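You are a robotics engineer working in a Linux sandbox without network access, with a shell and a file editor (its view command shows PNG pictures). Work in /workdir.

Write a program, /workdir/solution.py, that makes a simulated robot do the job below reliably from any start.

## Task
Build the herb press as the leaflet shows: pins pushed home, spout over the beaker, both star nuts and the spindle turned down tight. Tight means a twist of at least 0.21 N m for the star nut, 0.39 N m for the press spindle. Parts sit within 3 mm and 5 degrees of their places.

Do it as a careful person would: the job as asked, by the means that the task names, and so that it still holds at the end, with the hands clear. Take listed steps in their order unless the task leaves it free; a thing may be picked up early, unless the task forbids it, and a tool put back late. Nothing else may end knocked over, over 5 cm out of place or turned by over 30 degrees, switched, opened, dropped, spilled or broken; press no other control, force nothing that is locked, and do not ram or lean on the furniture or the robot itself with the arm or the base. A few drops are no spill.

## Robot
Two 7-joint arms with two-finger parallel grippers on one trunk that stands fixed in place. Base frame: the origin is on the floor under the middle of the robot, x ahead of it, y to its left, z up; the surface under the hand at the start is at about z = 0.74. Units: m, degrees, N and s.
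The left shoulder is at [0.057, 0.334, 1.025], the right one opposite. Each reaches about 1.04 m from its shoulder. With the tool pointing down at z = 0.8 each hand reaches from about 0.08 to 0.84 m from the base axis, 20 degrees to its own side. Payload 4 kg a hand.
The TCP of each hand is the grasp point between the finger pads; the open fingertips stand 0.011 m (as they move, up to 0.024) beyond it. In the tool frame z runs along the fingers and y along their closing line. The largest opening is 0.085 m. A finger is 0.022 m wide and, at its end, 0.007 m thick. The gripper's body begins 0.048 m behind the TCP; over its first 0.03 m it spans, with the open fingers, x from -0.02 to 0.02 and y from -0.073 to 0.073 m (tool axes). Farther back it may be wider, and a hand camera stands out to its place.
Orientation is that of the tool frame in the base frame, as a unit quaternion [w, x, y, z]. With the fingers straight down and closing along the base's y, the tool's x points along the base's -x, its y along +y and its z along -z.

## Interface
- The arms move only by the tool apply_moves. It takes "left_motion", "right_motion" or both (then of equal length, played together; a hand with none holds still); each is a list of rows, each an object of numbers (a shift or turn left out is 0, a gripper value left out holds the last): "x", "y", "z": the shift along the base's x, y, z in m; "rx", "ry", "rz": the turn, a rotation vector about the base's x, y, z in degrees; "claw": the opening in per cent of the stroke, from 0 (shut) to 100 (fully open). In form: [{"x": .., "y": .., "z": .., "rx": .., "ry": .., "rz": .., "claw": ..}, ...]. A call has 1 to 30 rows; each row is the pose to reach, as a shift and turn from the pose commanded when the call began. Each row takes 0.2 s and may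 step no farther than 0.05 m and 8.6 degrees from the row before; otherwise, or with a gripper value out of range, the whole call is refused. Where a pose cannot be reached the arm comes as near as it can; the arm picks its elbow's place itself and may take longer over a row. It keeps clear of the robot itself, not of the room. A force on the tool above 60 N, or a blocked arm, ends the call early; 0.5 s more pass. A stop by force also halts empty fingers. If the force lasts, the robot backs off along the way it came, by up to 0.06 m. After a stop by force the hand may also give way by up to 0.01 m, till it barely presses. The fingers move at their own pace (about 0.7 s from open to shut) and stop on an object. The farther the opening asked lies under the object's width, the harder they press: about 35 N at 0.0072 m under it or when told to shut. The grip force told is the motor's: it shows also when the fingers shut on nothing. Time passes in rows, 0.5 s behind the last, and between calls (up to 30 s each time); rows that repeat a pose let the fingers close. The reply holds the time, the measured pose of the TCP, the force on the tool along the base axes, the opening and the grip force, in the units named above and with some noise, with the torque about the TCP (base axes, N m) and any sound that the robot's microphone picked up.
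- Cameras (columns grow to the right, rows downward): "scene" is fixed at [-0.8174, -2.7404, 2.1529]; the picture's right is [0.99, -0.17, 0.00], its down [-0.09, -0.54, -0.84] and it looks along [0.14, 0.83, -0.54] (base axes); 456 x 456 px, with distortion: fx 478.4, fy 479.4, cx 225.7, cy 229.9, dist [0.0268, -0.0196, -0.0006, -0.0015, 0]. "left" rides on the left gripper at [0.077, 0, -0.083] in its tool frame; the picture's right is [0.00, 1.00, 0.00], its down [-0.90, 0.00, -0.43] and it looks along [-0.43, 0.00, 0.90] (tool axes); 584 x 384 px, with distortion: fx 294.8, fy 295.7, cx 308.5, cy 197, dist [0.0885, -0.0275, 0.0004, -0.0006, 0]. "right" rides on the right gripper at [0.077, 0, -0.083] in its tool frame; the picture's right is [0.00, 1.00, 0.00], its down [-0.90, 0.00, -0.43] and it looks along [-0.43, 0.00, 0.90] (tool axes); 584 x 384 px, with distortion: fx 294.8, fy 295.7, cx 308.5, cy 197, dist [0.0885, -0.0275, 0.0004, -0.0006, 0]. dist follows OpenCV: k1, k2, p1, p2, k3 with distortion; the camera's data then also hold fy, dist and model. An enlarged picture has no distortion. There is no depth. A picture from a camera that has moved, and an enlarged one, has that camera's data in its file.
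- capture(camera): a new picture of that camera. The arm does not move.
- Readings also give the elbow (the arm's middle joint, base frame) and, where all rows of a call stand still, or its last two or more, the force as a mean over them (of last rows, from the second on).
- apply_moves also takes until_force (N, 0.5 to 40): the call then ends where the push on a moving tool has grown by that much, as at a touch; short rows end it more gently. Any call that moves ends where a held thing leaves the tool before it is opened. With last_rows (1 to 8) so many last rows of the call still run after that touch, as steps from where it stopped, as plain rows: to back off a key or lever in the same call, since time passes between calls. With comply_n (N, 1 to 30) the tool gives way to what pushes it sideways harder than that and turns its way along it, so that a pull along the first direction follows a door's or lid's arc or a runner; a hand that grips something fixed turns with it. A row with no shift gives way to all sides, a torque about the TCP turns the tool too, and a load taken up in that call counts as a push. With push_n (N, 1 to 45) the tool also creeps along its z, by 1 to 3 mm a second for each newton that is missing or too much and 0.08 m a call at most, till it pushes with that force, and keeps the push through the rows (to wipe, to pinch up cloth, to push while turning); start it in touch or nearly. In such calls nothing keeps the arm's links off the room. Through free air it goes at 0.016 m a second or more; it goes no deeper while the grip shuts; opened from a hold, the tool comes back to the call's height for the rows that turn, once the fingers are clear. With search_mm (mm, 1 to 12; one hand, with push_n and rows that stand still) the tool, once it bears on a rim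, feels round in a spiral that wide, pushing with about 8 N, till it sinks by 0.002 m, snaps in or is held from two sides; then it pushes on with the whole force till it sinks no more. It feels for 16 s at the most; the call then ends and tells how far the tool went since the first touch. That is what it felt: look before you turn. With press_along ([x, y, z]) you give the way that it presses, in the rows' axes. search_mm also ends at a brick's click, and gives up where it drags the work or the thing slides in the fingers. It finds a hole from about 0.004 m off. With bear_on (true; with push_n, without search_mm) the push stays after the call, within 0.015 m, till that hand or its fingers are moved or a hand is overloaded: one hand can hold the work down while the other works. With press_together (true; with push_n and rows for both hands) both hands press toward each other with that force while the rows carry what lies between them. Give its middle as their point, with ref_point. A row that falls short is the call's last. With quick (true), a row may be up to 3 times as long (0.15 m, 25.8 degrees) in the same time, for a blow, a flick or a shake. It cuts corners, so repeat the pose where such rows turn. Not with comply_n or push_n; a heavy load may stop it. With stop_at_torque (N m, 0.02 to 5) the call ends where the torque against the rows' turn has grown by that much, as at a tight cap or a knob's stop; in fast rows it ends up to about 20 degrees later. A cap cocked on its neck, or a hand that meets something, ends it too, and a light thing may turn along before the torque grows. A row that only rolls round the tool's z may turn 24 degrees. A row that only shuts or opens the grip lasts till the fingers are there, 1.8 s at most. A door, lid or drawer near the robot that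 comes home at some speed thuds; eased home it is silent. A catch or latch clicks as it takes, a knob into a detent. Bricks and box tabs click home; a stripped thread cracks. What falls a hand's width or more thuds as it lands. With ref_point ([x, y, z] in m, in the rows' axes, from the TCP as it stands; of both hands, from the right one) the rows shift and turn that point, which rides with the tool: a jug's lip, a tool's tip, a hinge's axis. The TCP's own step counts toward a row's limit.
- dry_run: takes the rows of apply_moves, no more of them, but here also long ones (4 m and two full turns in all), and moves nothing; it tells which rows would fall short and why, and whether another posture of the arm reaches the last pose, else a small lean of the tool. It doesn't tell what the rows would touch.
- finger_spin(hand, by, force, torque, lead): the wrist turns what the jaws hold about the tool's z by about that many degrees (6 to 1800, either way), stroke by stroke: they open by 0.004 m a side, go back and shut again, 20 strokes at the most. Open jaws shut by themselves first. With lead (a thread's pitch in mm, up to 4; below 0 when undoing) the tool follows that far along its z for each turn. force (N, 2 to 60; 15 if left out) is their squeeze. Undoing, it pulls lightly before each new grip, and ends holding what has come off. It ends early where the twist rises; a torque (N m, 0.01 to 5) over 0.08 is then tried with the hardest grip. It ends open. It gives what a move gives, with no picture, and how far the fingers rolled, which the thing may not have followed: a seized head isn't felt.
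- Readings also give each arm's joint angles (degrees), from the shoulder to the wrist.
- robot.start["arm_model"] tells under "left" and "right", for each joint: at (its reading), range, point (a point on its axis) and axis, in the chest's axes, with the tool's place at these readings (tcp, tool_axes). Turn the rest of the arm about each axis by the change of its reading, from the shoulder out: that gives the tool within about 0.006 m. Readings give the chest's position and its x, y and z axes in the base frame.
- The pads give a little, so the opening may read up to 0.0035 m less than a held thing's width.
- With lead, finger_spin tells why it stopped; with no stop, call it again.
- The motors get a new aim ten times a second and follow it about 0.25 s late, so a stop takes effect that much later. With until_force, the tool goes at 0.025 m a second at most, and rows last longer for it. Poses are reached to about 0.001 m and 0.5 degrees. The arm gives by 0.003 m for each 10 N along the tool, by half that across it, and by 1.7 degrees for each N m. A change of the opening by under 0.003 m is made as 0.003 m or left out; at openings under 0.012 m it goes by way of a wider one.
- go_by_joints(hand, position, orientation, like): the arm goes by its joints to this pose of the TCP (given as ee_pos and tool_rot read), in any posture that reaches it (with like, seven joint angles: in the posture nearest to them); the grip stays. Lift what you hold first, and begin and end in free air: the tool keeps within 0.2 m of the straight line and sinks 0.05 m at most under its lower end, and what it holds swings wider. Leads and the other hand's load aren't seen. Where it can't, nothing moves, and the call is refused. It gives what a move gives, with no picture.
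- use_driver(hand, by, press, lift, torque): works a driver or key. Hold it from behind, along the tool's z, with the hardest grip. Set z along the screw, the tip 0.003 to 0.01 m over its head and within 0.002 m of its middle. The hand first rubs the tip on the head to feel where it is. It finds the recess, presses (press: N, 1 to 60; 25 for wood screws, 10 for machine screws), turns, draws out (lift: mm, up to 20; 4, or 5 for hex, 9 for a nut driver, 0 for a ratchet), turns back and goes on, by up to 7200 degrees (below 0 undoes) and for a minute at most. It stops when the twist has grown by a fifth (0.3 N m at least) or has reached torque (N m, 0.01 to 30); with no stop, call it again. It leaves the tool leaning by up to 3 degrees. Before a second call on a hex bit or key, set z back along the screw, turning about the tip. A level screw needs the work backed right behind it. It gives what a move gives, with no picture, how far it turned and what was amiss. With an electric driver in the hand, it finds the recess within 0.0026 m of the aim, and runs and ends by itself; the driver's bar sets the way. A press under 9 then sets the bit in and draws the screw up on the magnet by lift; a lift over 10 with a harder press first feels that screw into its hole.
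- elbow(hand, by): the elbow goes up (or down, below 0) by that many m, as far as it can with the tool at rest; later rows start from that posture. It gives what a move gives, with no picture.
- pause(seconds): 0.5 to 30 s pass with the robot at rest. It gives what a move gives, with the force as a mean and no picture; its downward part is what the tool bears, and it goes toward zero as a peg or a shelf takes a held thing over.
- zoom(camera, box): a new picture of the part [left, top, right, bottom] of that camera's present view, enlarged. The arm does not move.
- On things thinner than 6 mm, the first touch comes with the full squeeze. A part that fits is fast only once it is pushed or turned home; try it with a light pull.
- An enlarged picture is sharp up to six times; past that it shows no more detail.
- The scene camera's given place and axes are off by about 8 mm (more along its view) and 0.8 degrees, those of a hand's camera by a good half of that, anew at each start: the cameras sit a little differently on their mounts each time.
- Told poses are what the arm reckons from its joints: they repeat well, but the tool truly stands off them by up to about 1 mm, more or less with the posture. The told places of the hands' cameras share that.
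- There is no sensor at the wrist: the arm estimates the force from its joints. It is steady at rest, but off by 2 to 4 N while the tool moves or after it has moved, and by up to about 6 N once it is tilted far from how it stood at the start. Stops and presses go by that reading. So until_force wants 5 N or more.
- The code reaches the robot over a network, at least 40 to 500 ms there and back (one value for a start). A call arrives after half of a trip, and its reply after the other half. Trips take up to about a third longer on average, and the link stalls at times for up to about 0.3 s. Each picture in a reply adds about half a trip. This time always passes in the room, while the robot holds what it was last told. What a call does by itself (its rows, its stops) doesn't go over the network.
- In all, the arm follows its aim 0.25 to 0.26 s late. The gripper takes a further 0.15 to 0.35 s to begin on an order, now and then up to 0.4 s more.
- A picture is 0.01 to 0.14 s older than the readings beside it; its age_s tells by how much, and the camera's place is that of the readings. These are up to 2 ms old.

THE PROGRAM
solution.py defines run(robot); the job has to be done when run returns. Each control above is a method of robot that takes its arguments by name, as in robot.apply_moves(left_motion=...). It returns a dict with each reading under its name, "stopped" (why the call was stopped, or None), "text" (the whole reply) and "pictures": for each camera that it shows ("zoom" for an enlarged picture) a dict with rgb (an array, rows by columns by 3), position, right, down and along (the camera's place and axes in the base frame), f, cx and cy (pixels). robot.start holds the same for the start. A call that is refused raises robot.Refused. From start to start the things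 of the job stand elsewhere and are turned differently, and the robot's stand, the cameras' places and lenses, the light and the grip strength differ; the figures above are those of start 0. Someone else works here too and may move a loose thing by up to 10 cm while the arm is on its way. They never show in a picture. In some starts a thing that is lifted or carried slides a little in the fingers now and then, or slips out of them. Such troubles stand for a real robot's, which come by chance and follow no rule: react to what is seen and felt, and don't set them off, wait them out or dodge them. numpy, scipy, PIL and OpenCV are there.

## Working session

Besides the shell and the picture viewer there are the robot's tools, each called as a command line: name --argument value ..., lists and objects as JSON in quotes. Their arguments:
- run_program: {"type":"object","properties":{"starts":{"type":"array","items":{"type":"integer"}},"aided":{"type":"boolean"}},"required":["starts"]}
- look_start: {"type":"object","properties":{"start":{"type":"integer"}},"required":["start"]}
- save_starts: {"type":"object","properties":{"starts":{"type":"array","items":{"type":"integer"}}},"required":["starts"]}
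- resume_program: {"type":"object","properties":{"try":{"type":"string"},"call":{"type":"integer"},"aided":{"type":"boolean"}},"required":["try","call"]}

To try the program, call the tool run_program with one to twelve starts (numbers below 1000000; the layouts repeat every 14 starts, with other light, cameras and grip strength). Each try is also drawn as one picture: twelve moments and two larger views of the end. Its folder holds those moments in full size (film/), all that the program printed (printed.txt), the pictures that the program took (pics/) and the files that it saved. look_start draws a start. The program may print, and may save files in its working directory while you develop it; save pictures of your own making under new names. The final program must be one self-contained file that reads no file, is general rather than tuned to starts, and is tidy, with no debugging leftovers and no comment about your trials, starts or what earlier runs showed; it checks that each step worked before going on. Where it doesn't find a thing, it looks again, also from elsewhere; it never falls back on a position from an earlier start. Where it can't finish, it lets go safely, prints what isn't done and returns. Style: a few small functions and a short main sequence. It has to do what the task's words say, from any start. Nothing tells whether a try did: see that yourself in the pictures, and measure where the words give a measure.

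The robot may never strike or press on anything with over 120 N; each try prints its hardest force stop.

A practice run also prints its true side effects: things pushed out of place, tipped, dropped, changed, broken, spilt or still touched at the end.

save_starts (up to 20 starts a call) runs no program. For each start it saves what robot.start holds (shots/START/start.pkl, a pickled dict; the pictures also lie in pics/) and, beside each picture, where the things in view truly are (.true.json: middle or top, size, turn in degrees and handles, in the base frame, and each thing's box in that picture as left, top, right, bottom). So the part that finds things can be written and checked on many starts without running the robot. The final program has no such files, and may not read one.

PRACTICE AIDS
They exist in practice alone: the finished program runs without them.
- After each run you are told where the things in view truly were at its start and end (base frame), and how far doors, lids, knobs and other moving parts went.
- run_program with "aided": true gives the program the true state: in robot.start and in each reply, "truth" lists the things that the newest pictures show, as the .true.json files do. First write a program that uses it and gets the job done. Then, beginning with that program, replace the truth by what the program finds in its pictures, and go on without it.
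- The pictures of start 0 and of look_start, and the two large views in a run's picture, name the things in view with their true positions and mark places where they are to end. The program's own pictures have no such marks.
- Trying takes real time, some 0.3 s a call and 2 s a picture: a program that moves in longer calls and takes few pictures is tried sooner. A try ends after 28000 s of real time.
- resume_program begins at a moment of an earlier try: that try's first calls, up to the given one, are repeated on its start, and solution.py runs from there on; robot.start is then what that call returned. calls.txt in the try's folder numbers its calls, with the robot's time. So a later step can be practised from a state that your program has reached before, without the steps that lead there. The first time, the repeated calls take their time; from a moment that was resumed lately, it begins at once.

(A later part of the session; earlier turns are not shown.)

View /workdir/v/a.png

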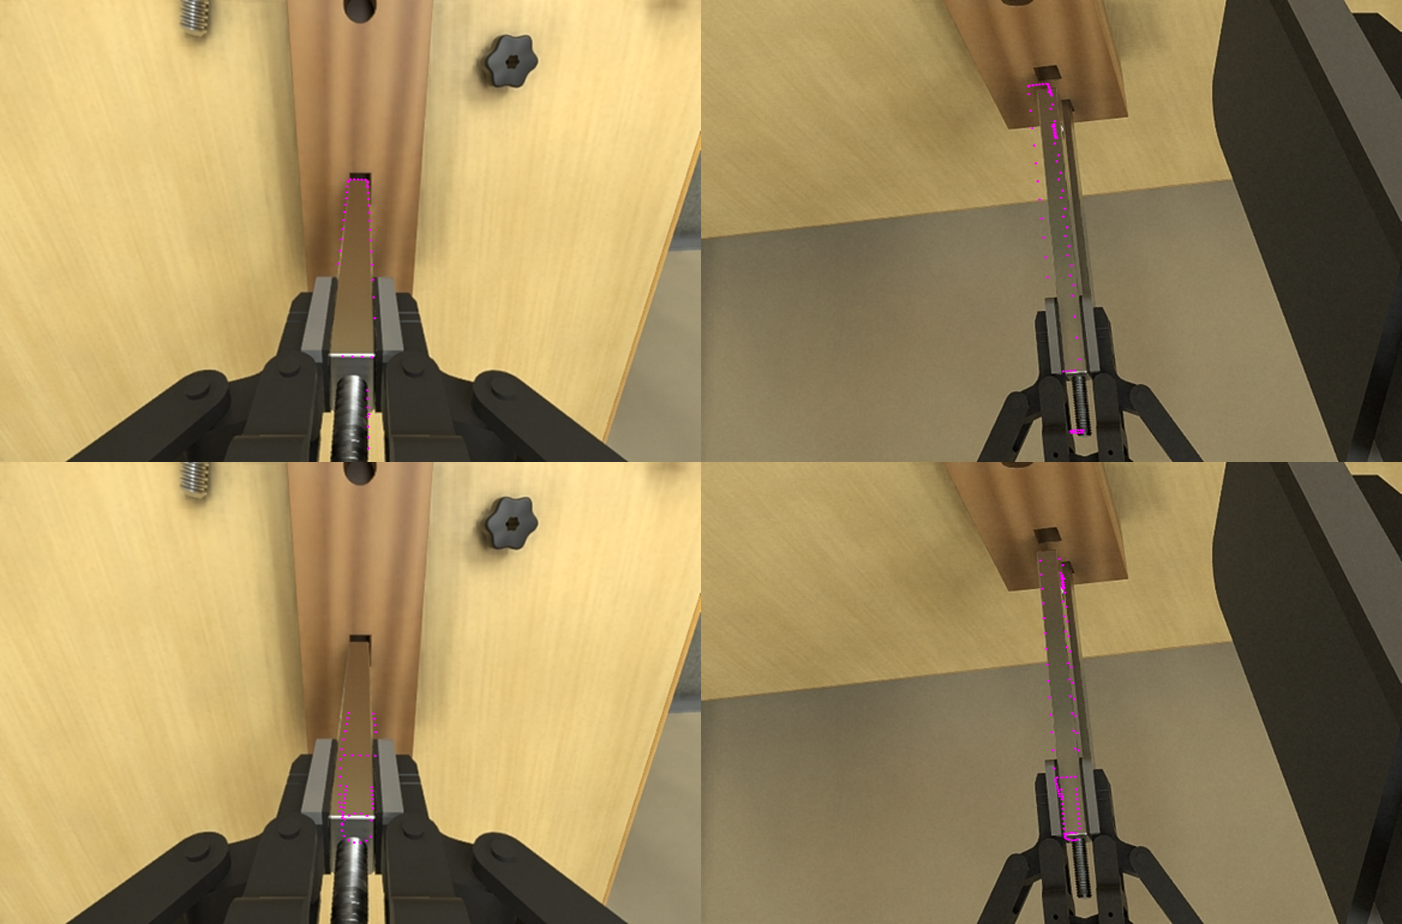

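```bash
cd /workdir && ls && wc -l src/*.py && cat mk.sh && cat src/a_geom.py src/b_solid.py
```

```text
__pycache__
collect.py
dev0.py
dev1.py
dev_log.py
devlib.py
drop.py
dry.py
ed.py
find.py
hdr.py
lg.sh
mk.sh
mont.py
mounts.pkl
old
par.sh
phantom.py
pics
runs
scenes
sf.py
shots
solution.py
src
st.py
start0
t
top.py
trk.py
trk2.py
trk3.py
tune.py
v
   77 src/a_geom.py
  137 src/b_solid.py
  119 src/c_parts.py
  145 src/d_vision.py
  153 src/e_arm.py
  165 src/f_find.py
  144 src/g_plan.py
  259 src/h_job.py
  116 src/i_turn.py
 1315 total
#!/bin/bash
# dev: mk.sh [extra files] -> solution.py = src + extras
cd /workdir
cat src/*.py "$@" > solution.py
python3 -m py_compile solution.py && wc -l solution.py
from bisect import insort
from collections import Counter, namedtuple
from contextlib import suppress
from functools import lru_cache
from itertools import islice, product

import cv2
import numpy as np
from numpy.linalg import inv as inverse
from scipy import ndimage
from scipy.spatial.transform import Rotation

TABLE = 0.74
UP = np.array([0.0, 0.0, 1.0])


def frame(pos=(0, 0, 0), turn=(0, 0, 0)):
    """A pose as a 4 x 4 matrix, from a place and a rotation vector in degrees."""
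    pose = np.eye(4)
    pose[:3, :3] = cv2.Rodrigues(np.radians(np.asarray(turn, float)))[0]
    pose[:3, 3] = pos
    return pose


def yawed(yaw, pos=(0, 0, 0)):
    return frame(pos, (0, 0, yaw))


def along_z(mm):
    return frame((0, 0, mm / 1000))


def apply(pose, points):
    return np.asarray(points) @ pose[:3, :3].T + pose[:3, 3]


def turn_of(pose):
    return Rotation.from_matrix(pose[:3, :3]).as_rotvec(degrees=True)


def bearing_of(vectors):
    return np.degrees(np.arctan2(vectors[..., 1], vectors[..., 0]))


def yaw_of(pose):
    return bearing_of(pose[:3, 0])


def tilt_of(pose):
    return np.degrees(np.arccos(np.clip(pose[..., 2, 2], -1, 1)))


def wrap(angle, period=360):
    return (angle + period / 2) % period - period / 2


def dot(vectors, others):
    return (vectors * others).sum(axis=-1)


def unit(vectors):
    return vectors / np.maximum(np.linalg.norm(vectors, axis=-1, keepdims=True), 1e-12)


DOWN = frame(turn=(0, 180, 0))


def tool_pose(state):
    """The pose for a state: x, y, z, the lean as a turn about x and y, and the yaw."""
    return frame(state[:3], (state[3], state[4], 0)) @ yawed(state[5]) @ DOWN


def tool_state(pose, near_yaw=0.0):
    axis = np.cross(-UP, pose[:3, 2])
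    lean = unit(axis) * np.degrees(np.arctan2(np.linalg.norm(axis), -pose[2, 2]))
    yaw = yaw_of(frame(turn=-lean) @ pose @ DOWN)
    return np.r_[pose[:3, 3], lean[:2], near_yaw + wrap(yaw - near_yaw)]


class Solid:
    """A box, or a cylinder along its own z. Sizes are in mm. A flat one is only a mark to be seen."""

    def __init__(self, size, at, turn=(0, 0, 0), bore=0, lobes=0, rims=(-1, 1), clear=False):
        self.round = len(size) == 2
        self.half = np.array([size[0], size[-2], size[-1]]) / 2000
        self.pose = frame(np.array(at) / 1000, turn)
        self.back = inverse(self.pose)
        self.bore, self.lobes, self.rims, self.clear = bore / 2000, lobes / 1000, rims, clear
        self.mark, self.extent = size[-1] == 0, np.abs(self.pose[:3, :3]) @ self.half

    def distance(self, points):
        p = apply(self.back, points)
        gaps = np.abs(p) - self.half
        if self.round:
            radius = np.hypot(p[:, 0], p[:, 1])
            wall = np.maximum(radius - self.half[0], self.bore - radius if self.bore else -1)
            gaps = np.c_[wall, gaps[:, 2]]
        return np.linalg.norm(np.maximum(gaps, 0), axis=1) + np.minimum(gaps.max(axis=1), 0)

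    def hides(self, eye, points):
        """Which of the points it screens from the eye; a camera's own housing does not count."""
        start = apply(self.back, eye)
        way = apply(self.back, points) - start
        way[np.abs(way) < 1e-9] = 1e-9
        half = self.half - [self.lobes * 2, self.lobes * 2, 0] - 0.0003
        ends = np.array([(-half - start) / way, (half - start) / way])
        enter = np.maximum(ends.min(axis=0).max(axis=1), 0.03 / np.linalg.norm(way, axis=1))
        leave = np.minimum(ends.max(axis=0).min(axis=1), 1)
        if not self.round:
            return enter < leave
        flat = (way[:, :2] ** 2).sum(axis=1)
        middle = -way[:, :2] @ start[:2] / flat
        miss = start[:2] @ start[:2] - middle ** 2 * flat
        outer, inner = (np.sqrt(np.maximum(r ** 2 - miss, 0) / flat) for r in (half[0], self.bore + 0.0003))
        enter, leave = np.maximum(enter, middle - outer), np.minimum(leave, middle + outer)
        through_bore = (self.bore > 0) & (enter >= middle - inner) & (leave <= middle + inner)
        return (enter < leave) & ~through_bore

    def edges(self, eye, step):
        """Points on its edges and its outline as seen from the eye, with their directions; fewer along a slender box."""
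        curves = []
        radius, _, height = self.half
        if self.round:
            angle = np.linspace(0, 2 * np.pi, max(16, int(2 * np.pi * radius / step)) + 1)
            outer = radius - self.lobes * (1 - np.cos(6 * angle))
            rims = [(outer, height), (self.bore, height)] if 1 in self.rims else []
            rims += [(outer, -height)] if -1 in self.rims and height else []
            curves += [np.c_[r * np.cos(angle), r * np.sin(angle), 0 * angle + z] for r, z in rims if np.any(r)]
            x, y, _ = apply(self.back, eye)
            if np.hypot(x, y) > 1.5 * radius and height and not self.lobes:
                for a in np.arctan2(y, x) + np.array([-1, 1]) * np.arccos(radius / np.hypot(x, y)):
                    ends = [[radius * np.cos(a), radius * np.sin(a), z] for z in (-height, height)]
                    curves.append(np.linspace(*ends, int(2 * height / step) + 3))
        elif self.rims:
            corners = {(x, y, z) for x in (-1, 1) for y in (-1, 1) for z in ((0,) if self.mark else (-1, 1))}
            for corner in sorted(corners):
                for axis in np.flatnonzero(np.array(corner) < 0):
                    start = corner * self.half
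                    end = np.where(np.arange(3) == axis, -start, start)
                    length = 2 * min(self.half[axis], 2 * np.median(self.half))
                    curves.append(np.linspace(start, end, int(length / step) + 3))
        points = np.vstack([(c[1:] + c[:-1]) / 2 for c in curves] + [np.zeros((0, 3))])
        ways = np.vstack([unit(np.diff(c, axis=0)) for c in curves] + [np.zeros((0, 3))])
        return apply(self.pose, points), ways @ self.pose[:3, :3].T

    @lru_cache(None)
    def skin(self, step):
        """Points all over its surface."""
        axes = [np.linspace(-h, h, int(np.ceil(2 * h / step)) + 1) for h in self.half]
        grid = np.stack(np.meshgrid(*axes), axis=-1).reshape(-1, 3)
        grid = grid[np.isclose(np.abs(grid), self.half).any(axis=1)]
        if self.round:
            radius = np.maximum(np.hypot(grid[:, 0], grid[:, 1]), 1e-9)
            wanted = np.maximum(np.abs(grid[:, :2]).max(axis=1), self.bore)
            grid[:, :2] *= (wanted / radius)[:, None]
        return apply(self.pose, grid)


class Thing:
    """A rigid thing made of solids, at a pose."""

    def __init__(self, kind, pose, solids=None):
        self.kind, self.pose, self.solids = kind, pose, solids or SHAPES[kind]
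        self.body = [s for s in self.solids if not s.mark]
        corners = np.array([s.pose[:3, 3] + sign * s.extent for s in self.body for sign in SIDES])
        self.middle, self.radius = (corners.min(axis=0) + corners.max(axis=0)) / 2, np.linalg.norm(np.ptp(corners, axis=0)) / 2

    @property
    def place(self):
        return self.pose[:3, 3]

    @property
    def centre(self):
        return apply(self.pose, self.middle)

    def distance(self, points, limit=0.02):
        """The least distance from the points to it, up to a limit."""
        points = points[np.square(points - self.centre) @ np.ones(3) < (self.radius + limit) ** 2]
        points, gaps = (points - self.place) @ self.pose[:3, :3], [limit]
        for solid in self.body if len(points) else ():
            x, y, z = (np.abs(points - solid.pose[:3, 3]) < solid.extent + limit).T
            if len(near := points[x & y & z]):
                gaps.append(solid.distance(near).min())
        return min(gaps)

    def skin(self, step=0.004):
        return apply(self.pose, np.vstack([solid.skin(step) for solid in self.body]))

    def gap(self, others):
        """How far it is from the nearest of the others; below zero, how deep it is in one."""
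        points = np.vstack([self.skin(), apply(self.pose, self.body[0].pose[:3, 3])])
        return min([0.02] + [other.distance(points) for other in others])

    def hides(self, eye, points):
        back = inverse(self.pose)
        eye, points = apply(back, eye), apply(back, points)
        return np.any([s.hides(eye, points) & (not s.clear) for s in self.body], axis=0)

    def edges(self, eye, step, others=()):
        """Its edge points that the eye can see and their directions, in its own frame."""
        points, ways = [], []
        for solid in self.solids:
            p, w = solid.edges(apply(inverse(self.pose), eye), step)
            keep = np.ones(len(p), bool)
            for other in self.body:
                if other is not solid and not solid.mark:
                    keep &= other.distance(p) > 0.0002
            points.append(p[keep])
            ways.append(w[keep])
        points, ways = np.vstack(points), np.vstack(ways)
        for thing in (self, *others):
            seen = ~thing.hides(eye, apply(self.pose, points))
            points, ways = points[seen], ways[seen]
        return points, ways
```

```bash
cd /workdir && cat src/c_parts.py src/d_vision.py
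```

```text
ALONG_X, ALONG_Y, OVER = (0, 90, 0), (90, 0, 0), (0, 180, 0)
SIDES = (1, -1)
SHAPES = {
    "base": [Solid((185, 210, 10), (-32.6, 0, 5)), Solid((59.8, 58), (0, 0, 39)),
             Solid((51.3, 0), (-90, 0, 14.3), bore=46.2)]
    + [solid for s in SIDES for solid in (Solid((33.3, 35.7, 40.3), (0, 80 * s, 30.15)),
                                          Solid((12.9, 20.9, 0), (0, 80 * s, 50.3)),
                                          Solid((8.8, 0), (-16.7, 80 * s, 35), ALONG_X))],
    "leaflet": [Solid((3, 420, 297), (-24, 0, 132.5), (0, 27, 0)), Solid((193, 420, 0), (0, 0, 2)),
                Solid((140, 410, 60), (15, 0, 30), rims=()), Solid((199, 420, 14), (0, 0, 7), rims=(), clear=True)],
    "rest": [Solid((80, 230, 40), (0, 0, 20)), Solid((17.7, 0), (0, -75, 40))],
    "cradle": [Solid((71, 100, 8), (0, 0, 4)), Solid((20, 100, 10.5), (25.5, 0, 13.25))],
    "pan": [Solid((119.2, 22.6), (0, 0, 22.7), bore=113.6), Solid((111, 11.8), (0, 0, 5.9), rims=()),
            Solid((108.5, 0), (0, 0, 13.4)), Solid((7.7, 32), (-74, 0, 14.3), ALONG_X, rims=())]
    + [Solid((5.2, 10, 4.8), apply(yawed(a), (41.4, 0, 14.5)), (0, 0, a)) for a in range(30, 360, 60)],
    "basket": [Solid((75.6, 70), (0, 0, 35), bore=73), Solid((73, 54), (0, 0, 27), rims=())],
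    "crossbar": [Solid((34, 200, 16), (0, 0, 8)), Solid((27.5, 0), (0, 0, 16), bore=17.3)]
    + [Solid((9.3, 0), (0, 80 * s, 16)) for s in SIDES],
    "upright": [Solid((12, 20, 154), (0, 0, 77)), Solid((8, 26), (0, 0, 167))]
    + [Solid((8.6, 0), (6 * s, 0, 25), ALONG_X) for s in SIDES],
    "spindle": [Solid((15.8, 63.7), (0, 0, 35.35)), Solid((9, 4), (0, 0, 1.5)), Solid((25.8, 22), (0, 0, 78.2)),
                Solid((9, 87), (0, 0, 79.3), ALONG_Y, rims=())]
    + [Solid((15.6, 13), (0, 50 * s, 79.3), ALONG_Y, rims=()) for s in SIDES],
    "plate": [Solid((68.6, 5.5), (0, 0, 2.75)), Solid((24, 26), (0, 0, 18.5))],
    "pin": [Solid((17.9, 27), (0, 0, 13.7)), Solid((7.7, 39), (0, 0, -19.5))],
    "beaker": [Solid((42.9, 49), (0, 0, 26), bore=40, rims=(-1,), clear=True),
               Solid((46.3, 2), (0, 0, 51.4), bore=40, rims=(1,), clear=True)],
    "nut": [Solid((33, 12), (0, 0, 14), lobes=1.5), Solid((22, 8), (0, 0, 4))] + [Solid((8, 0), (0, 0, z)) for z in (0, 20)],
}


def posed(mm, turn=(0, 0, 0)):
    return frame(np.array(mm) / 1000, turn)


def lying(middle, height, turn):
    """The pose of a thing on its side, with the point of its axis that lies so far along at this height."""
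    return posed((0, 0, height), turn) @ along_z(-middle)


# The ways in which things rest, if not only on their foot, and the places that the holders have for them.
STANDING = np.eye(4)
LIES = {"spindle": [lying(79.3, 14.4, (0, -85, 0)), STANDING],
        "upright": [lying(90, 6, ALONG_X), yawed(90) @ lying(90, 10, ALONG_Y), STANDING],
        "crossbar": [yawed(90)],
        "pin": [lying(0, 9, (0, 86, 0))],
        "beaker": [STANDING, lying(25, 21.5, ALONG_X), lying(52.4, 0, OVER)],
        "basket": [STANDING, lying(35, 37.8, ALONG_X)],
        "nut": [STANDING, lying(14, 15.5, ALONG_Y), lying(20, 0, OVER)]}
# What has fallen may rest on something else: at these heights (mm) and slopes (degrees).
PERCHES = [(0, 0), (10, 0), (40, 0), (0, 10), (0, -10), (0, 22), (0, -22)]
SLOTS = {"upright": ("rest", [posed((0, y, 8)) for y in (30, 85, -30, -85)]),
         "pin": ("cradle", [posed((-2, 28 * s, 17.3), (0, -90, 0)) for s in SIDES])}

# Things that look the same however they are turned, and the turns worth trying for those that nearly do.
TURNED = ("beaker", "basket", "plate", "pin")
SPINS = {"pan": range(0, 360, 10), "nut": (0, 20, -20), "spindle": (6, -6)}

# A grip: its point and width, and how far the fingertips go beyond the point (mm); the directions of the closing
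# line round the part's axis and the tool's leans from that axis (degrees); the opening to ask for (mm); and a cost.
Grip = namedtuple("Grip", "point width depth bearings leans squeeze cost", defaults=[(0, 12, 25, 35, 45), 0, 0])
ROUND, STEEP = range(0, 180, 15), (45, 55, 65, 90, 110, 135)
GRIPS = {
    "upright": [Grip((0, 0, 130), 12, 16, [90]), Grip((0, 0, 130), 20, 16, [0]),
                Grip((0, 0, 169), 8, 10, ROUND, cost=3), Grip((6, 0, 100), 20, 7.5, [0, 180], STEEP, cost=6),
                Grip((10, 0, 100), 12, 12, [90, 270], STEEP, cost=6)],
    "pin": [Grip((0, 0, 19), 18, 4, ROUND, (90, 80, 75, 70, 65))],
    "beaker": [Grip((0, 0, 33), 42.8, 13, ROUND, squeeze=38.5), Grip((0, 0, 28), 42.8, 9, ROUND, STEEP, 38.5, 6)],
    "pan": [Grip((0, 58, 27), 4, 9, range(0, 360, 15))],
    "basket": [Grip((0, 0, 56), 75.6, 11, ROUND, squeeze=72), Grip((0, 0, 42), 75.6, 7, ROUND, STEEP, 72, 6)],
    "plate": [Grip((0, 0, 20), 24, 11, ROUND)],
    "crossbar": [Grip((off, 0, 9), 34, 6.5, [90, 270], cost=off / 10) for off in (0, 30, 60)],
    "nut": [Grip((0, 0, 14), 28.8, 10, [30, 90, 150]), Grip((0, 0, 14), 31, 7, ROUND, (45, 55), cost=6),
            Grip((0, 0, 5), 28.8, 7, [30, 90, 150], [135], cost=6)],
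    "spindle": [Grip((0, 0, 39), 16, 4.5, [*ROUND, 5, 10, 170, 175], (35, 45, 55, 85, 100, 115)),
                Grip((0, 0, 79), 25.8, 10, [90])],
}

# A step of the leaflet: the part, its seat on the base, the turns about the seat's axis that it may have, the height
# over the seat from which it goes in (mm), the earlier steps whose parts carry it, and the length of its thread (mm).
Step = namedtuple("Step", "kind seat spins entry hosts thread", defaults=[(), 0])
ANY = tuple(range(0, 360, 15))
STEPS = [Step("upright", posed((0, 80, 10)), (0, 180), 46), Step("upright", posed((0, -80, 10)), (0, 180), 46),
         Step("pin", posed((-16.65, 80, 35), (0, -90, 0)), ANY, 45),
         Step("pin", posed((-16.65, -80, 35), (0, -90, 0)), ANY, 45),
         Step("beaker", posed((-90, 0, 10)), ANY, 11), Step("pan", along_z(60), (0,), 16),
         Step("basket", along_z(72), ANY, 14, [5]), Step("plate", along_z(126), ANY, 22, [6]),
         Step("crossbar", along_z(164), (0, 180), 32, [0, 1]),
         Step("nut", posed((0, 80, 187)), ANY, 9, [0], 7), Step("nut", posed((0, -80, 187)), ANY, 9, [1], 7),
         Step("spindle", along_z(170.3), ANY, 16, [8], 12)]
NEEDED = Counter(["base", "leaflet", "rest", "cradle"] + [step.kind for step in STEPS])

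# How a threaded part is turned: the thread's pitch, the height at which the fingers meet the part and how far they go
# beyond, their opening on the way back and on the stroke, and their lift between strokes (mm); the tool's yaw on the
# part, the period of that, the stroke and its idle first part (degrees); the twist to stop at and to end with (N m).
Drive = namedtuple("Drive", "pitch height depth opening squeeze lift phase period stroke slack stop twist")
DRIVES = {"nut": Drive(1.25, 14, 6, 42, 0, 0, 30, 60, 120, 0, 0.4, 0.45),
          "spindle": Drive(2, 79, 13, 50, 50, 38, 60, 180, 207, 27, 0.5, 0.65)}


def fingertip(opening):
    """How far the fingertips stand beyond the TCP at this opening, both in mm."""
    return np.sqrt(57.1 ** 2 - (opening / 2 - 5.7) ** 2) - 33.1


@lru_cache(None)
def gripper(opening):
    """The solids of a hand in the tool frame, the eight of the fingers first."""
    half, tip = opening / 2, fingertip(opening)
    paired = [(-11, 11, half, half + 7, tip - 37.5, tip), (-11, 11, half + 7, half + 13, tip - 37.5, tip - 6),
              (-19.5, 19.5, half - 2, half + 19, tip - 60, tip - 38), (-14, 14, half + 19, half + 33, tip - 60, tip - 45),
              (-19.5, 19.5, half - 2, 52 + half / 2, -50, tip - 58), (-20, 20, 0, 62 + half / 4, -90, -47)]
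    spans = [(x0, x1, s * y0, s * y1, z0, z1) for x0, x1, y0, y1, z0, z1 in paired for s in SIDES]
    spans += [(64, 97, -15, 15, -116, -84), (37, 70, -15, 15, -125, -95), (-54, -30, -18, 18, -120, -83),
              (34, 79, -47, 47, -166, -134)]
    boxes = [Solid(np.abs(np.diff(span)[::2]), np.reshape(span, (3, 2)).mean(axis=1)) for span in spans]
    return boxes + [Solid((78, 270), (0, 0, -225))]


class Picture:
    """An undistorted picture with its camera's pose and the hands that screen its view."""

    def __init__(self, data, arm, screens):
        self.rgb, self.f, self.centre = data["rgb"], data["f"], np.array([data["cx"], data["cy"]])
        self.arm, self.tool, self.pose, self.screens = arm, arm.pose, arm.pose @ arm.mount, screens
        lab = cv2.cvtColor(self.rgb.astype(np.float32) / 255, cv2.COLOR_RGB2Lab) * np.float32([1, 1.5, 1.5])
        self.lab = cv2.GaussianBlur(lab, (0, 0), 0.8)

    @property
    def eye(self):
        return self.pose[:3, 3]

    def project(self, points):
        p = apply(inverse(self.pose), points)
        return self.centre + self.f * p[..., :2] / np.maximum(p[..., 2:], 1e-3)

    def scale(self, point):
        """Pixels per metre at that point."""
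        return self.f / max(apply(inverse(self.pose), point)[2], 0.02)

    def shows(self, pixels, margin=3):
        return np.all((pixels >= margin) & (pixels < np.array(self.rgb.shape[1::-1]) - margin), axis=-1)

    def open_view(self, known):
        """A mask at a quarter of its size: 0 on the hands, on the leaflet and along the edges of the known things."""
        rows, columns = np.mgrid[:self.rgb.shape[0]:4, :self.rgb.shape[1]:4]
        rays = np.c_[(np.c_[columns.ravel(), rows.ravel()] - self.centre) / self.f, np.ones(rows.size)]
        screens = self.screens + [thing for thing in known if thing.kind == "leaflet"]
        hidden = np.any([thing.hides(self.eye, apply(self.pose, rays)) for thing in screens], axis=0).reshape(rows.shape)
        for thing in known:
            column, row = np.int32(Outline(thing, self, [t for t in known if t is not thing]).pixels().T / 4)
            hidden[row, column] = True
        return cv2.erode(np.float32(~hidden), np.ones((3, 3)))


def sample(image, pixels, border=cv2.BORDER_REPLICATE):
    return cv2.remap(image, pixels.astype(np.float32), None, cv2.INTER_LINEAR, borderMode=border)


class Outline:
    """The edge points of a thing that a picture should show, and the edges found near them."""

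    def __init__(self, thing, picture, others=()):
        self.thing, self.picture, self.scale = thing, picture, picture.scale(thing.place)
        step = max(4 / self.scale, 0.001)
        points, ways = thing.edges(picture.eye, step, [*others, *picture.screens])
        pixels = picture.project(apply(thing.pose, points))
        along = picture.project(apply(thing.pose, points + ways * step)) - pixels
        keep = picture.shows(pixels) & (np.linalg.norm(along, axis=1) > 1.2)
        self.points, self.along = points[keep], unit(along[keep])
        self.normals = self.along[:, ::-1] * [1, -1]

    def pixels(self):
        return self.picture.project(apply(self.thing.pose, self.points))

    def match(self, reach):
        """Take for each point the nearest strong edge within about that distance."""
        self.range = max(reach * self.scale, 1.5)
        offsets = np.arange(-np.ceil(2 * self.range) - 1, np.ceil(2 * self.range) + 1.1, 0.5)
        across = self.pixels()[:, None] + offsets[:, None] * self.normals[:, None]
        colours = np.mean([sample(self.picture.lab, across + k * self.along[:, None]) for k in (-1.5, 0, 1.5)], axis=0)
        slope = np.linalg.norm(colours[:, 2:] - colours[:, :-2], axis=2)
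        before, here, after, offsets = slope[:, :-2], slope[:, 1:-1], slope[:, 2:], offsets[2:-2]
        worth = np.sqrt(here) * (here >= before) * (here > after) * np.exp(-0.5 * (offsets / self.range) ** 2)
        best = np.arange(len(worth)), worth.argmax(axis=1)
        shift = offsets[best[1]] + (before - after)[best] / np.minimum(4 * (before + after - 2 * here)[best], -1e-6)
        self.weight = np.clip((here[best] - 0.6) / 2, 0, 1) * (worth[best] > 0)
        self.found = self.pixels() + (shift * (self.weight > 0))[:, None] * self.normals

    def misses(self):
        return ((self.found - self.pixels()) * self.normals).sum(axis=1)

    def hits(self):
        return self.weight * np.exp(-(self.misses() / (1.4 * self.range)) ** 2)

    def equations(self, plays):
        """The normal equations for the misses over the six motions of each play."""
        places = apply(self.thing.pose, self.points)
        local = apply(inverse(self.picture.pose), places)
        pull = np.c_[self.normals, -(self.normals * local[:, :2]).sum(axis=1) / local[:, 2]]
        pull = (pull * self.picture.f / local[:, 2:]) @ self.picture.pose[:3, :3].T
        change = np.hstack([p.lever(self.thing, places, pull) - p.lever(self.picture, places, pull) for p in plays])
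        weighted = change.T * self.weight / (1 + (self.misses() / self.range) ** 2) ** 2 / self.range ** 2
        return weighted @ change, weighted @ self.misses()


class Play:
    """How far some things or pictures may shift (mm) and turn (degrees) as one, in these axes or each in its own."""

    def __init__(self, members, spread, axes=None):
        self.spread = np.array(spread) / [1000, 1000, 1000, 1, 1, 1]
        self.axes = {member: member.pose if axes is None else axes for member in members}

    def lever(self, member, places, pull):
        if member not in self.axes:
            return np.zeros((len(places), 6))
        axes = self.axes[member]
        return np.c_[pull @ axes[:3, :3], np.radians(np.cross(places - axes[:3, 3], pull) @ axes[:3, :3])] * self.spread

    def move(self, amounts):
        for member, axes in self.axes.items():
            member.pose = axes @ frame(*np.split(amounts * self.spread, 2)) @ inverse(axes) @ member.pose


def descend(things, pictures, plays, others, reaches):
    """Use the plays to bring the things onto edges within their reaches. Returns their outlines."""
    starts = {member: member.pose for play in plays for member in play.axes}
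    moved = np.zeros(6 * len(plays))
    for shares in ((1, 0.7, 0.5), (0.3, 0.15, 0)):
        outlines = [Outline(t, p, [o for o in (*things, *others) if o is not t]) for t in things for p in pictures]
        outlines = [outline for outline in outlines if len(outline.points)]
        for share in np.repeat(shares, 2):
            normal, aim = np.eye(len(moved)), -moved
            for outline in outlines:
                outline.match(share * reaches[things.index(outline.thing)])
                matrix, vector = outline.equations(plays)
                normal, aim = normal + matrix, aim + vector
            moved = moved + np.linalg.solve(normal, aim)
            restore(starts)
            for play, amounts in zip(plays, moved.reshape(-1, 6)):
                play.move(amounts)
    return outlines


def restore(poses):
    for member, pose in poses.items():
        member.pose = pose


def fit(things, pictures, plays, others, *tries, least=20):
    """Keep the best of several descents. Returns for each thing the share of its outline, of so many points at least,
    that is seen."""
    starts, results = {member: member.pose for play in plays for member in play.axes}, []
    for reaches in tries:
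        restore(starts)
        outlines = descend(things, pictures, plays, others, reaches)
        hits = [np.hstack([[]] + [o.hits() for o in outlines if o.thing is thing]) for thing in things]
        shares = [each.sum() / max(len(each), least) for each in hits]
        results.append((np.sqrt([len(each) for each in hits]) @ shares, shares, {m: m.pose for m in starts}))
    _, shares, poses = max(results, key=lambda result: result[0])
    restore(poses)
    return shares
```

```bash
cd /workdir && cat src/e_arm.py src/f_find.py
```

```text
UPPER_ARM, FOREARM, HAND = 0.421, 0.3144, 0.3095


class Failed(Exception):
    """Something did not work; the message says what."""


def between(start, goal, step, turn=8):
    """States on the straight way to the goal, no more than a step and a turn apart."""
    way = goal - start
    count = max(1, np.linalg.norm(way[:3]) / step, (np.linalg.norm(way[3:5]) + abs(way[5])) / turn)
    return list(np.linspace(start, goal, int(np.ceil(count)) + 1)[1:])


class Arm:
    """An arm with its hand and camera. Its state is the pose commanded, its pose the one measured."""

    def __init__(self, robot, name, side):
        self.robot, self.name, self.side = robot, name, side
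        self.shoulder, self.middle = np.array([0.06, 0.33 * side, 1.025]), 0.0
        self.camera = camera = robot.start["pictures"][name]
        self.load = self.grasp = self.empty = self.origin = None
        self.tried = []
        self.note(robot.start)
        self.state = tool_state(self.pose, side * (180 - self.joints[4] - self.joints[6]))
        lens = np.c_[camera["right"], camera["down"], camera["along"]]
        self.mount = inverse(self.pose) @ frame(camera["position"], turn_of(lens))

    def note(self, reply):
        w, x, y, z = reply[self.name + "_tool_rot"]
        self.pose = frame(reply[self.name + "_ee_pos"], Rotation.from_quat([x, y, z, w]).as_rotvec(degrees=True))
        self.opening, self.joints = reply[self.name + "_gripper_width"] * 1000, reply[self.name + "_joint angles"]
        self.force, self.moment = np.array(reply[self.name + "_force"]), np.array(reply[self.name + "_moment"])
        self.hand = Thing("hand", self.pose, gripper(round(self.opening)))
        if self.load:
            self.load.pose = self.pose @ inverse(self.grasp)

    def posture(self, poses):
        """For tool poses: the seven joint angles with the elbow up and a little out, and the place of the elbow."""
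        reach = poses[..., :3, 3] - HAND * poses[..., :3, 2] - self.shoulder
        length, outward = np.linalg.norm(reach, axis=-1, keepdims=True), unit(np.cross(UP, reach))
        along = np.clip((length ** 2 + UPPER_ARM ** 2 - FOREARM ** 2) / (2 * length), -UPPER_ARM, UPPER_ARM)
        swing = np.radians(np.interp(length, (0.3, 0.5), (45, 25)))
        aside = np.cos(swing) * np.cross(unit(reach), outward) + np.sin(swing) * self.side * outward
        elbow = along * unit(reach) + np.sqrt(UPPER_ARM ** 2 - along ** 2) * aside
        links = unit(np.array([0 * reach + UP, elbow, reach - elbow, poses[..., :3, 2]]))
        hinges = np.array([0 * reach + [0, 1, 0], *unit(np.cross(links[:-1], links[1:])), -poses[..., :3, 1]])
        joints = np.zeros((7, *reach.shape[:-1]))
        joints[::2] = self.side * np.arctan2(dot(np.cross(hinges[:-1], hinges[1:]), links), dot(hinges[:-1], hinges[1:]))
        joints[1::2] = np.arccos(np.clip(dot(links[:-1], links[1:]), -1, 1))
        joints[0] *= -1
        return np.degrees(joints), self.shoulder + elbow

    def strain(self, poses, slack=0):
        """How hard tool poses are for the arm; infinite where they are out of reach."""
        (_, _, _, fold, twist, bend, roll), elbow = self.posture(poses)
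        across = self.side * (self.middle - poses[..., 1, 3] + 0.15 * poses[..., 1, 2])
        excess = np.array([(fold - 110) / 34, (70 - fold) / 47, (np.abs(twist) - 60) / 55, (40 - bend) / 22, (bend - 90) / 18,
                           (np.abs(roll) - 110) / 55, (across - 0.05) / 0.1, (np.abs(elbow[..., 1]) - 0.54) / 0.06])
        squares = np.maximum(excess, 0) ** 2
        return np.where(excess.max(axis=0) < 1 + slack, (2 * squares + 6 * squares ** 4).sum(axis=0), np.inf)

    def state_for(self, pose):
        """The state of a pose, with the yaw that the wrist rolls to."""
        joints = self.posture(pose)[0]
        return tool_state(pose, bearing_of(pose[:3, 3] - self.shoulder) + self.side * (170 - joints[4] - joints[6]))

    def rows(self, states, **more):
        start = tool_pose(self.state)
        changes = [np.r_[s[:3] - self.state[:3], turn_of(tool_pose(s) @ inverse(start))] for s in states]
        return {self.name + "_motion": [dict(zip(("x", "y", "z", "rx", "ry", "rz"), c.tolist()), **more) for c in changes]}

    def go(self, *goals, step=0.04, turn=8, opening=None, **options):
        """Move straight through these states. Returns why the move was stopped, if it was."""
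        states = [s for a, b in zip((self.state, *goals), goals) for s in between(a, b, step, turn)]
        claw = {} if opening is None else {"claw": float(np.clip(opening / 0.852, 0, 100))}
        for first in range(0, len(states), 20):
            batch = states[first:first + 20]
            reply = self.robot.apply_moves(**self.rows(batch, **claw), **options)
            self.note(reply)
            self.state = tool_state(self.pose, (self.state[5] + batch[-1][5]) / 2)
            if self.load and self.opening < self.empty:
                kind, self.load = self.load.kind, None
                raise Failed(f"the {kind} has slipped out of the fingers")
            if "out of reach" in reply["text"]:
                raise Failed(f"the {self.name} arm does not reach")
            if reply["stopped"]:
                return reply["stopped"]
            if "push_n" not in options:
                self.state = batch[-1] + (self.state - batch[-1]) / 4
        return None

    def travel(self, *goals, **options):
        """Move through free air."""
        stopped = self.go(*goals, **options)
        if stopped and "left the tool" in stopped and not self.load:
            stopped = self.go(goals[-1], **options)
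        if stopped:
            raise Failed(f"the {self.name} arm was stopped: {stopped}")

    def feel(self, pose, step=0.002, force=7):
        """Move slowly to a pose near by. Returns whether something was touched on the way."""
        return bool(self.go(tool_state(pose, self.state[5]), step=step, turn=4, until_force=force))

    def press(self, way, force, **options):
        self.go(*[self.state] * 8, push_n=force, press_along=way.tolist(), **options)

    def grip(self, opening):
        self.go(*[self.state] * 4, opening=opening)

    def hold(self, part, squeeze):
        self.load, self.origin, self.grasp = part, part.pose, inverse(part.pose) @ self.pose
        self.empty = min(squeeze + 3, (squeeze + self.opening) / 2)

    def settle_elbow(self, most=360):
        """Bring the arm back to its posture with the tool where it is, unless a joint would have to go too far."""
        joints = self.posture(self.pose)[0]
        x, y, z, w = Rotation.from_matrix(tool_pose(self.state)[:3, :3]).as_quat().tolist()
        if 16 < np.abs(joints - self.joints).max() < most:
            with suppress(self.robot.Refused):
                self.note(self.robot.go_by_joints(hand=self.name, position=self.state[:3].tolist(),
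                                                  orientation=[w, x, y, z], like=joints.tolist()))
                self.state = self.state_for(self.pose)

    def cruise(self, goal, opening=None):
        """Move through open air in stages, between which the elbow is kept in its place."""
        for state in between(self.state, goal, 0.3, 55):
            self.travel(state, step=0.03, opening=opening)
            self.settle_elbow(60)

    def look(self, point=None, span=None, screens=()):
        """A picture that spans so many metres round the point, or the whole view."""
        self.note(self.robot.pause(seconds=0.5))
        size = np.array(self.camera["rgb"].shape[1::-1])
        low, high = np.zeros(2), size
        if point is not None:
            x, y, depth = apply(inverse(self.pose @ self.mount), point)
            scale = self.camera["f"] / max(depth, 0.02)
            half = size / 2 * np.clip(span * scale / size[1], 1 / 6, 1)
            middle = np.clip([self.camera["cx"] + x * scale, self.camera["cy"] + y * scale], half, size - half)
            low, high = middle - half, middle + half
        reply = self.robot.zoom(camera=self.name, box=[round(v) for v in (*low, *high)])
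        return Picture(reply["pictures"]["zoom"], self, [self.hand, *screens])

    def facing(self, point, distance, roll, lean, bearing=None, aside=15):
        """The state from which the camera sees the point that many degrees off the tool's axis."""
        own = bearing_of(point - self.shoulder)
        bearing = np.radians(own if bearing is None else bearing)
        state = np.r_[0, 0, 0, lean * np.sin(bearing), -lean * np.cos(bearing), own + self.side * roll]
        sight = self.mount[:3, 3] + distance * frame(turn=(0, -aside, 0))[:3, 2]
        return np.r_[point - apply(tool_pose(state), sight), state[3:]]


SEEN, LIKELY, SURE, NARROW = 0.42, 0.6, 0.7, 0.0015


class Levels:
    """The unexplained edges of several pictures, laid on levels over a stretch of the table and sorted by direction."""

    def __init__(self, pictures, cell, middle=(0.62, 0), half=(0.36, 0.64), known=()):
        self.pictures, self.cell, self.maps = pictures, cell, {}
        axes = [np.arange(m - h, m + h, cell) for m, h in zip(middle, half)]
        self.grid = np.stack(np.meshgrid(*axes, indexing="ij"), axis=-1)
        self.views = [picture.open_view(known) for picture in pictures]

    def level(self, height):
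        if height not in self.maps:
            points = np.dstack([self.grid, np.full(self.grid.shape[:2], TABLE + height)])
            total, seen = 0, 0.5
            for picture, view in zip(self.pictures, self.views):
                pixels = picture.project(points)
                image = cv2.GaussianBlur(sample(picture.lab, pixels), (0, 0), 0.7)
                dx, dy = np.gradient(image, axis=(0, 1))
                cosine, sine, energy = ((a * b).sum(axis=2) for a, b in ((dx + dy, dx - dy), (dx, 2 * dy), (dx, dx)))
                energy += (dy * dy).sum(axis=2)
                shown = sample(view, pixels / 4, cv2.BORDER_CONSTANT)
                scale = shown / (energy + cv2.blur(energy, (7, 7)) + 2)
                total, seen = total + np.array([cosine, sine]) * scale, seen + shown
            doubled = np.arange(8) * np.pi / 4
            along = -np.tensordot(np.c_[np.cos(doubled), np.sin(doubled)].astype(np.float32), total / seen, 1)
            self.maps[height] = np.uint8(np.clip(along, 0, 1) * 255)
        return self.maps[height]

    def likely_poses(self, kind, lie, count=6):
        """The poses at which a thing that lies this way fits the edges best."""
        points, ways = Thing(kind, lie).edges(50 * UP, 0.002)
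        points, ways = apply(lie, points), ways @ lie[:3, :3].T
        usable = np.flatnonzero((np.hypot(*ways.T[:2]) > 0.3) & (points[:, 2] < (0.23 if kind in GRIPS else 0.1)))
        chosen = usable[np.linspace(0, len(usable) - 1, 120).astype(int)]
        points, ways = points[chosen], ways[chosen]
        maps = [self.level(round(z / 0.004) * 0.004) for z in points[:, 2]]
        best, yaws = np.zeros(self.grid.shape[:2], np.uint16), np.zeros(self.grid.shape[:2])
        for yaw in np.arange(0, 360, np.degrees(1.5 * self.cell / np.hypot(*points.T[:2]).max())):
            shifts = np.rint(apply(yawed(yaw), points)[:, :2] / self.cell).astype(int)
            sorts = np.rint((bearing_of(ways) + yaw) / 22.5).astype(int) % 8
            score = np.zeros_like(best)
            for level, sort, shift in zip(maps, sorts, shifts):
                score += np.roll(level[sort], -shift, (0, 1))
            yaws[score > best] = yaw
            best = np.maximum(best, score)
        peaks = np.argwhere(best == ndimage.maximum_filter(best, 9))
        peaks = sorted(map(tuple, peaks), key=best.__getitem__, reverse=True)[:count]
        return [yawed(yaws[peak], (*self.grid[peak], TABLE)) @ lie for peak in peaks]


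class Scene:
    """The things on the table. Those that make up the press have their seats on the base."""

    def __init__(self):
        self.base = Thing("base", np.eye(4))
        self.things, self.seats, self.built, self.handled = [self.base], {self.base: np.eye(4)}, [], None

    def of_kind(self, kind):
        return [thing for thing in self.things if thing.kind == kind]

    def without(self, *things):
        return [thing for thing in self.things if thing not in things]

    def candidates(self, kind, levels):
        """Lists of poses for such a thing, the usual ones first; with each, whether a seat or holder is there, and the
        share that is enough."""
        holder, slots = SLOTS.get(kind, (None, ()))
        yield [thing.pose @ slot for thing in self.of_kind(holder) for slot in slots], True, LIKELY
        for number, ((height, slope), lie) in enumerate(product(PERCHES, LIES.get(kind, [STANDING]))):
            sloped = frame(turn=(0, slope, 0)) @ lie
            before, after = (Thing(kind, pose).skin()[:, 2].min() for pose in (lie, sloped))
            poses = levels.likely_poses(kind, along_z(height + 1000 * (before - after)) @ sloped)
            yield poses, False, SURE if number else LIKELY if kind in GRIPS else 0
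            if not number and self.handled and self.handled.kind == kind:
                yield [self.handled.pose, self.seat(STEPS[len(self.built)])], True, SURE

    def possible(self, thing, in_holder):
        """Whether a thing can rest so: not in another, and flat on the table or else on something."""
        height = thing.skin()[:, 2].min() - TABLE
        flat = any(np.abs(thing.pose[2] - lie[2])[:3].max() < 0.25 for lie in LIES.get(thing.kind, [STANDING]))
        return (height > -0.017 and thing.gap(self.of_kind(thing.kind) if in_holder else self.things) > -0.0035
                and (in_holder or flat and height < 0.003 or thing.gap(self.without(*self.of_kind("leaflet"))) < 0.006))

    def locate(self, thing, pictures, reach=0.004, spins=(0,)):
        """Slide a loose thing onto its edges, or tip it if that fits far better. Returns the share that is seen of it."""
        results, start, others = [], thing.pose, self.without(thing)
        for spin in spins:
            thing.pose = start @ yawed(spin)
            plays = [Play([thing], (0, 0, 0, 0, 0, 4 * (thing.kind not in TURNED))),
                     Play([thing], (3, 3, 0, 0, 0, 4 * (45 < tilt_of(start) < 135)), frame(thing.place))]
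            results.append((*fit([thing], pictures, plays, others, [NARROW], [reach]), thing.pose))
        share, thing.pose = best = max(results, key=lambda result: result[0])
        if share < SURE:
            [tipped] = fit([thing], pictures, [Play([thing], [4] * 6)], others, [reach], [2 * reach])
            share, thing.pose = (tipped, thing.pose) if tipped > share + 0.12 else best
        return share

    def track(self, part, hand, own, side):
        """Follow a part that may have slid down or swung between the fingers; the side view may be a little off."""
        start, view, tool, others = part.pose, side.pose, hand.pose, self.without(part)
        count = sum(len(Outline(part, picture, others).points) for picture in (own, side))
        [still] = fit([part], [own, side], [Play([side], (2, 2, 2, 0, 0, 0))], others, [0.004])
        results, down = [(max(still + 0.1, 0.55), start)], tool[:3, :3] @ unit(tool[2, :3] * [-1, 0, -1]) / 1000
        plays = [Play([part], (3, 0.7, 3, 0.5, 5, 0.5), tool), Play([side], (0, 2, 0, 0, 0, 0), tool)]
        for swing in (0, 12, -12, 24, -24):
            for drop in range(0, 42, 6):
                restore({side: view, part: frame(drop * down) @ tool @ frame(turn=(0, swing, 0)) @ inverse(tool) @ start})
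                if part.gap([hand]) < 0.002:
                    results.append((*fit([part], [own, side], plays, others, [0.004], least=count), part.pose))
            share, part.pose = max(results, key=lambda result: result[0])
            if share > SURE + 0.1:
                break

    def find(self, kind, levels):
        """The best match for one more thing of this kind, or None."""
        most, best = SEEN, None
        for poses, in_holder, enough in self.candidates(kind, levels):
            for thing in (Thing(kind, pose) for pose in poses):
                if most < SURE and self.possible(thing, in_holder):
                    share = self.locate(thing, levels.pictures, 1.6 * levels.cell, SPINS.get(kind, [0]))
                    if share > most and self.possible(thing, in_holder):
                        most, best = share, thing
            if most > enough:
                break
        return best

    def search(self, pictures):
        """Keep the loose things that are still in their places; find the others anew, and the one last handled."""
        self.things = [thing for thing in self.things
                       if thing in self.seats or thing is not self.handled and self.locate(thing, pictures) > SURE]
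        around = Levels(pictures, 0.002, self.base.place + [0.04, 0, 0], known=self.things)
        behind = Levels(pictures, 0.005, self.base.place + [0.38, 0, 0], (0.28, 0.5))
        for kind in SHAPES:
            for _ in range(NEEDED[kind] - len(self.of_kind(kind))):
                self.things += filter(None, [self.find(kind, behind if kind == "leaflet" else around)])

    def fit_press(self, pictures, plays, loose=(), reach=0.003):
        """Fit the press, and any loose things with it. Returns for each the share of its outline that is seen."""
        level = yawed(yaw_of(self.base.pose), (*self.base.place[:2], TABLE))
        for thing, seat in self.seats.items():
            thing.pose = level @ seat
        things = [*self.seats, *loose]
        plays = [Play([thing], (0.5, 0.5, 0.3, 0.5, 0.5, 0.5)) for thing in self.built] + plays
        plays.append(Play(self.seats, (5, 5, 0, 0, 0, 2), self.base.pose))
        tries = [[first] * len(self.seats) + [reach] * len(loose) for first in (NARROW, reach)]
        return dict(zip(things, fit(things, pictures, plays, self.without(*things), *tries)))

    def seat(self, step):
        """The seat for a step, over the parts that carry it as they now stand."""
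        seat = step.seat.copy()
        hosts = [inverse(self.base.pose) @ self.built[index].pose for index in step.hosts if index < len(self.built)]
        tops = [apply(host, (0, 0, seat[2, 3] - host[2, 3]))[:2] for host in hosts]
        if tops:
            seat[:2, 3] = np.mean(tops, axis=0)
        if len(tops) == 2:
            seat = seat @ yawed(bearing_of(tops[0] - tops[1]) - 90)
        return self.base.pose @ seat

    def task(self, step):
        """The poses that the part of a step may take in its seat, and the height over them to which it is carried."""
        return np.array([self.seat(step) @ yawed(spin) for spin in step.spins]), step.entry + HOVER
```

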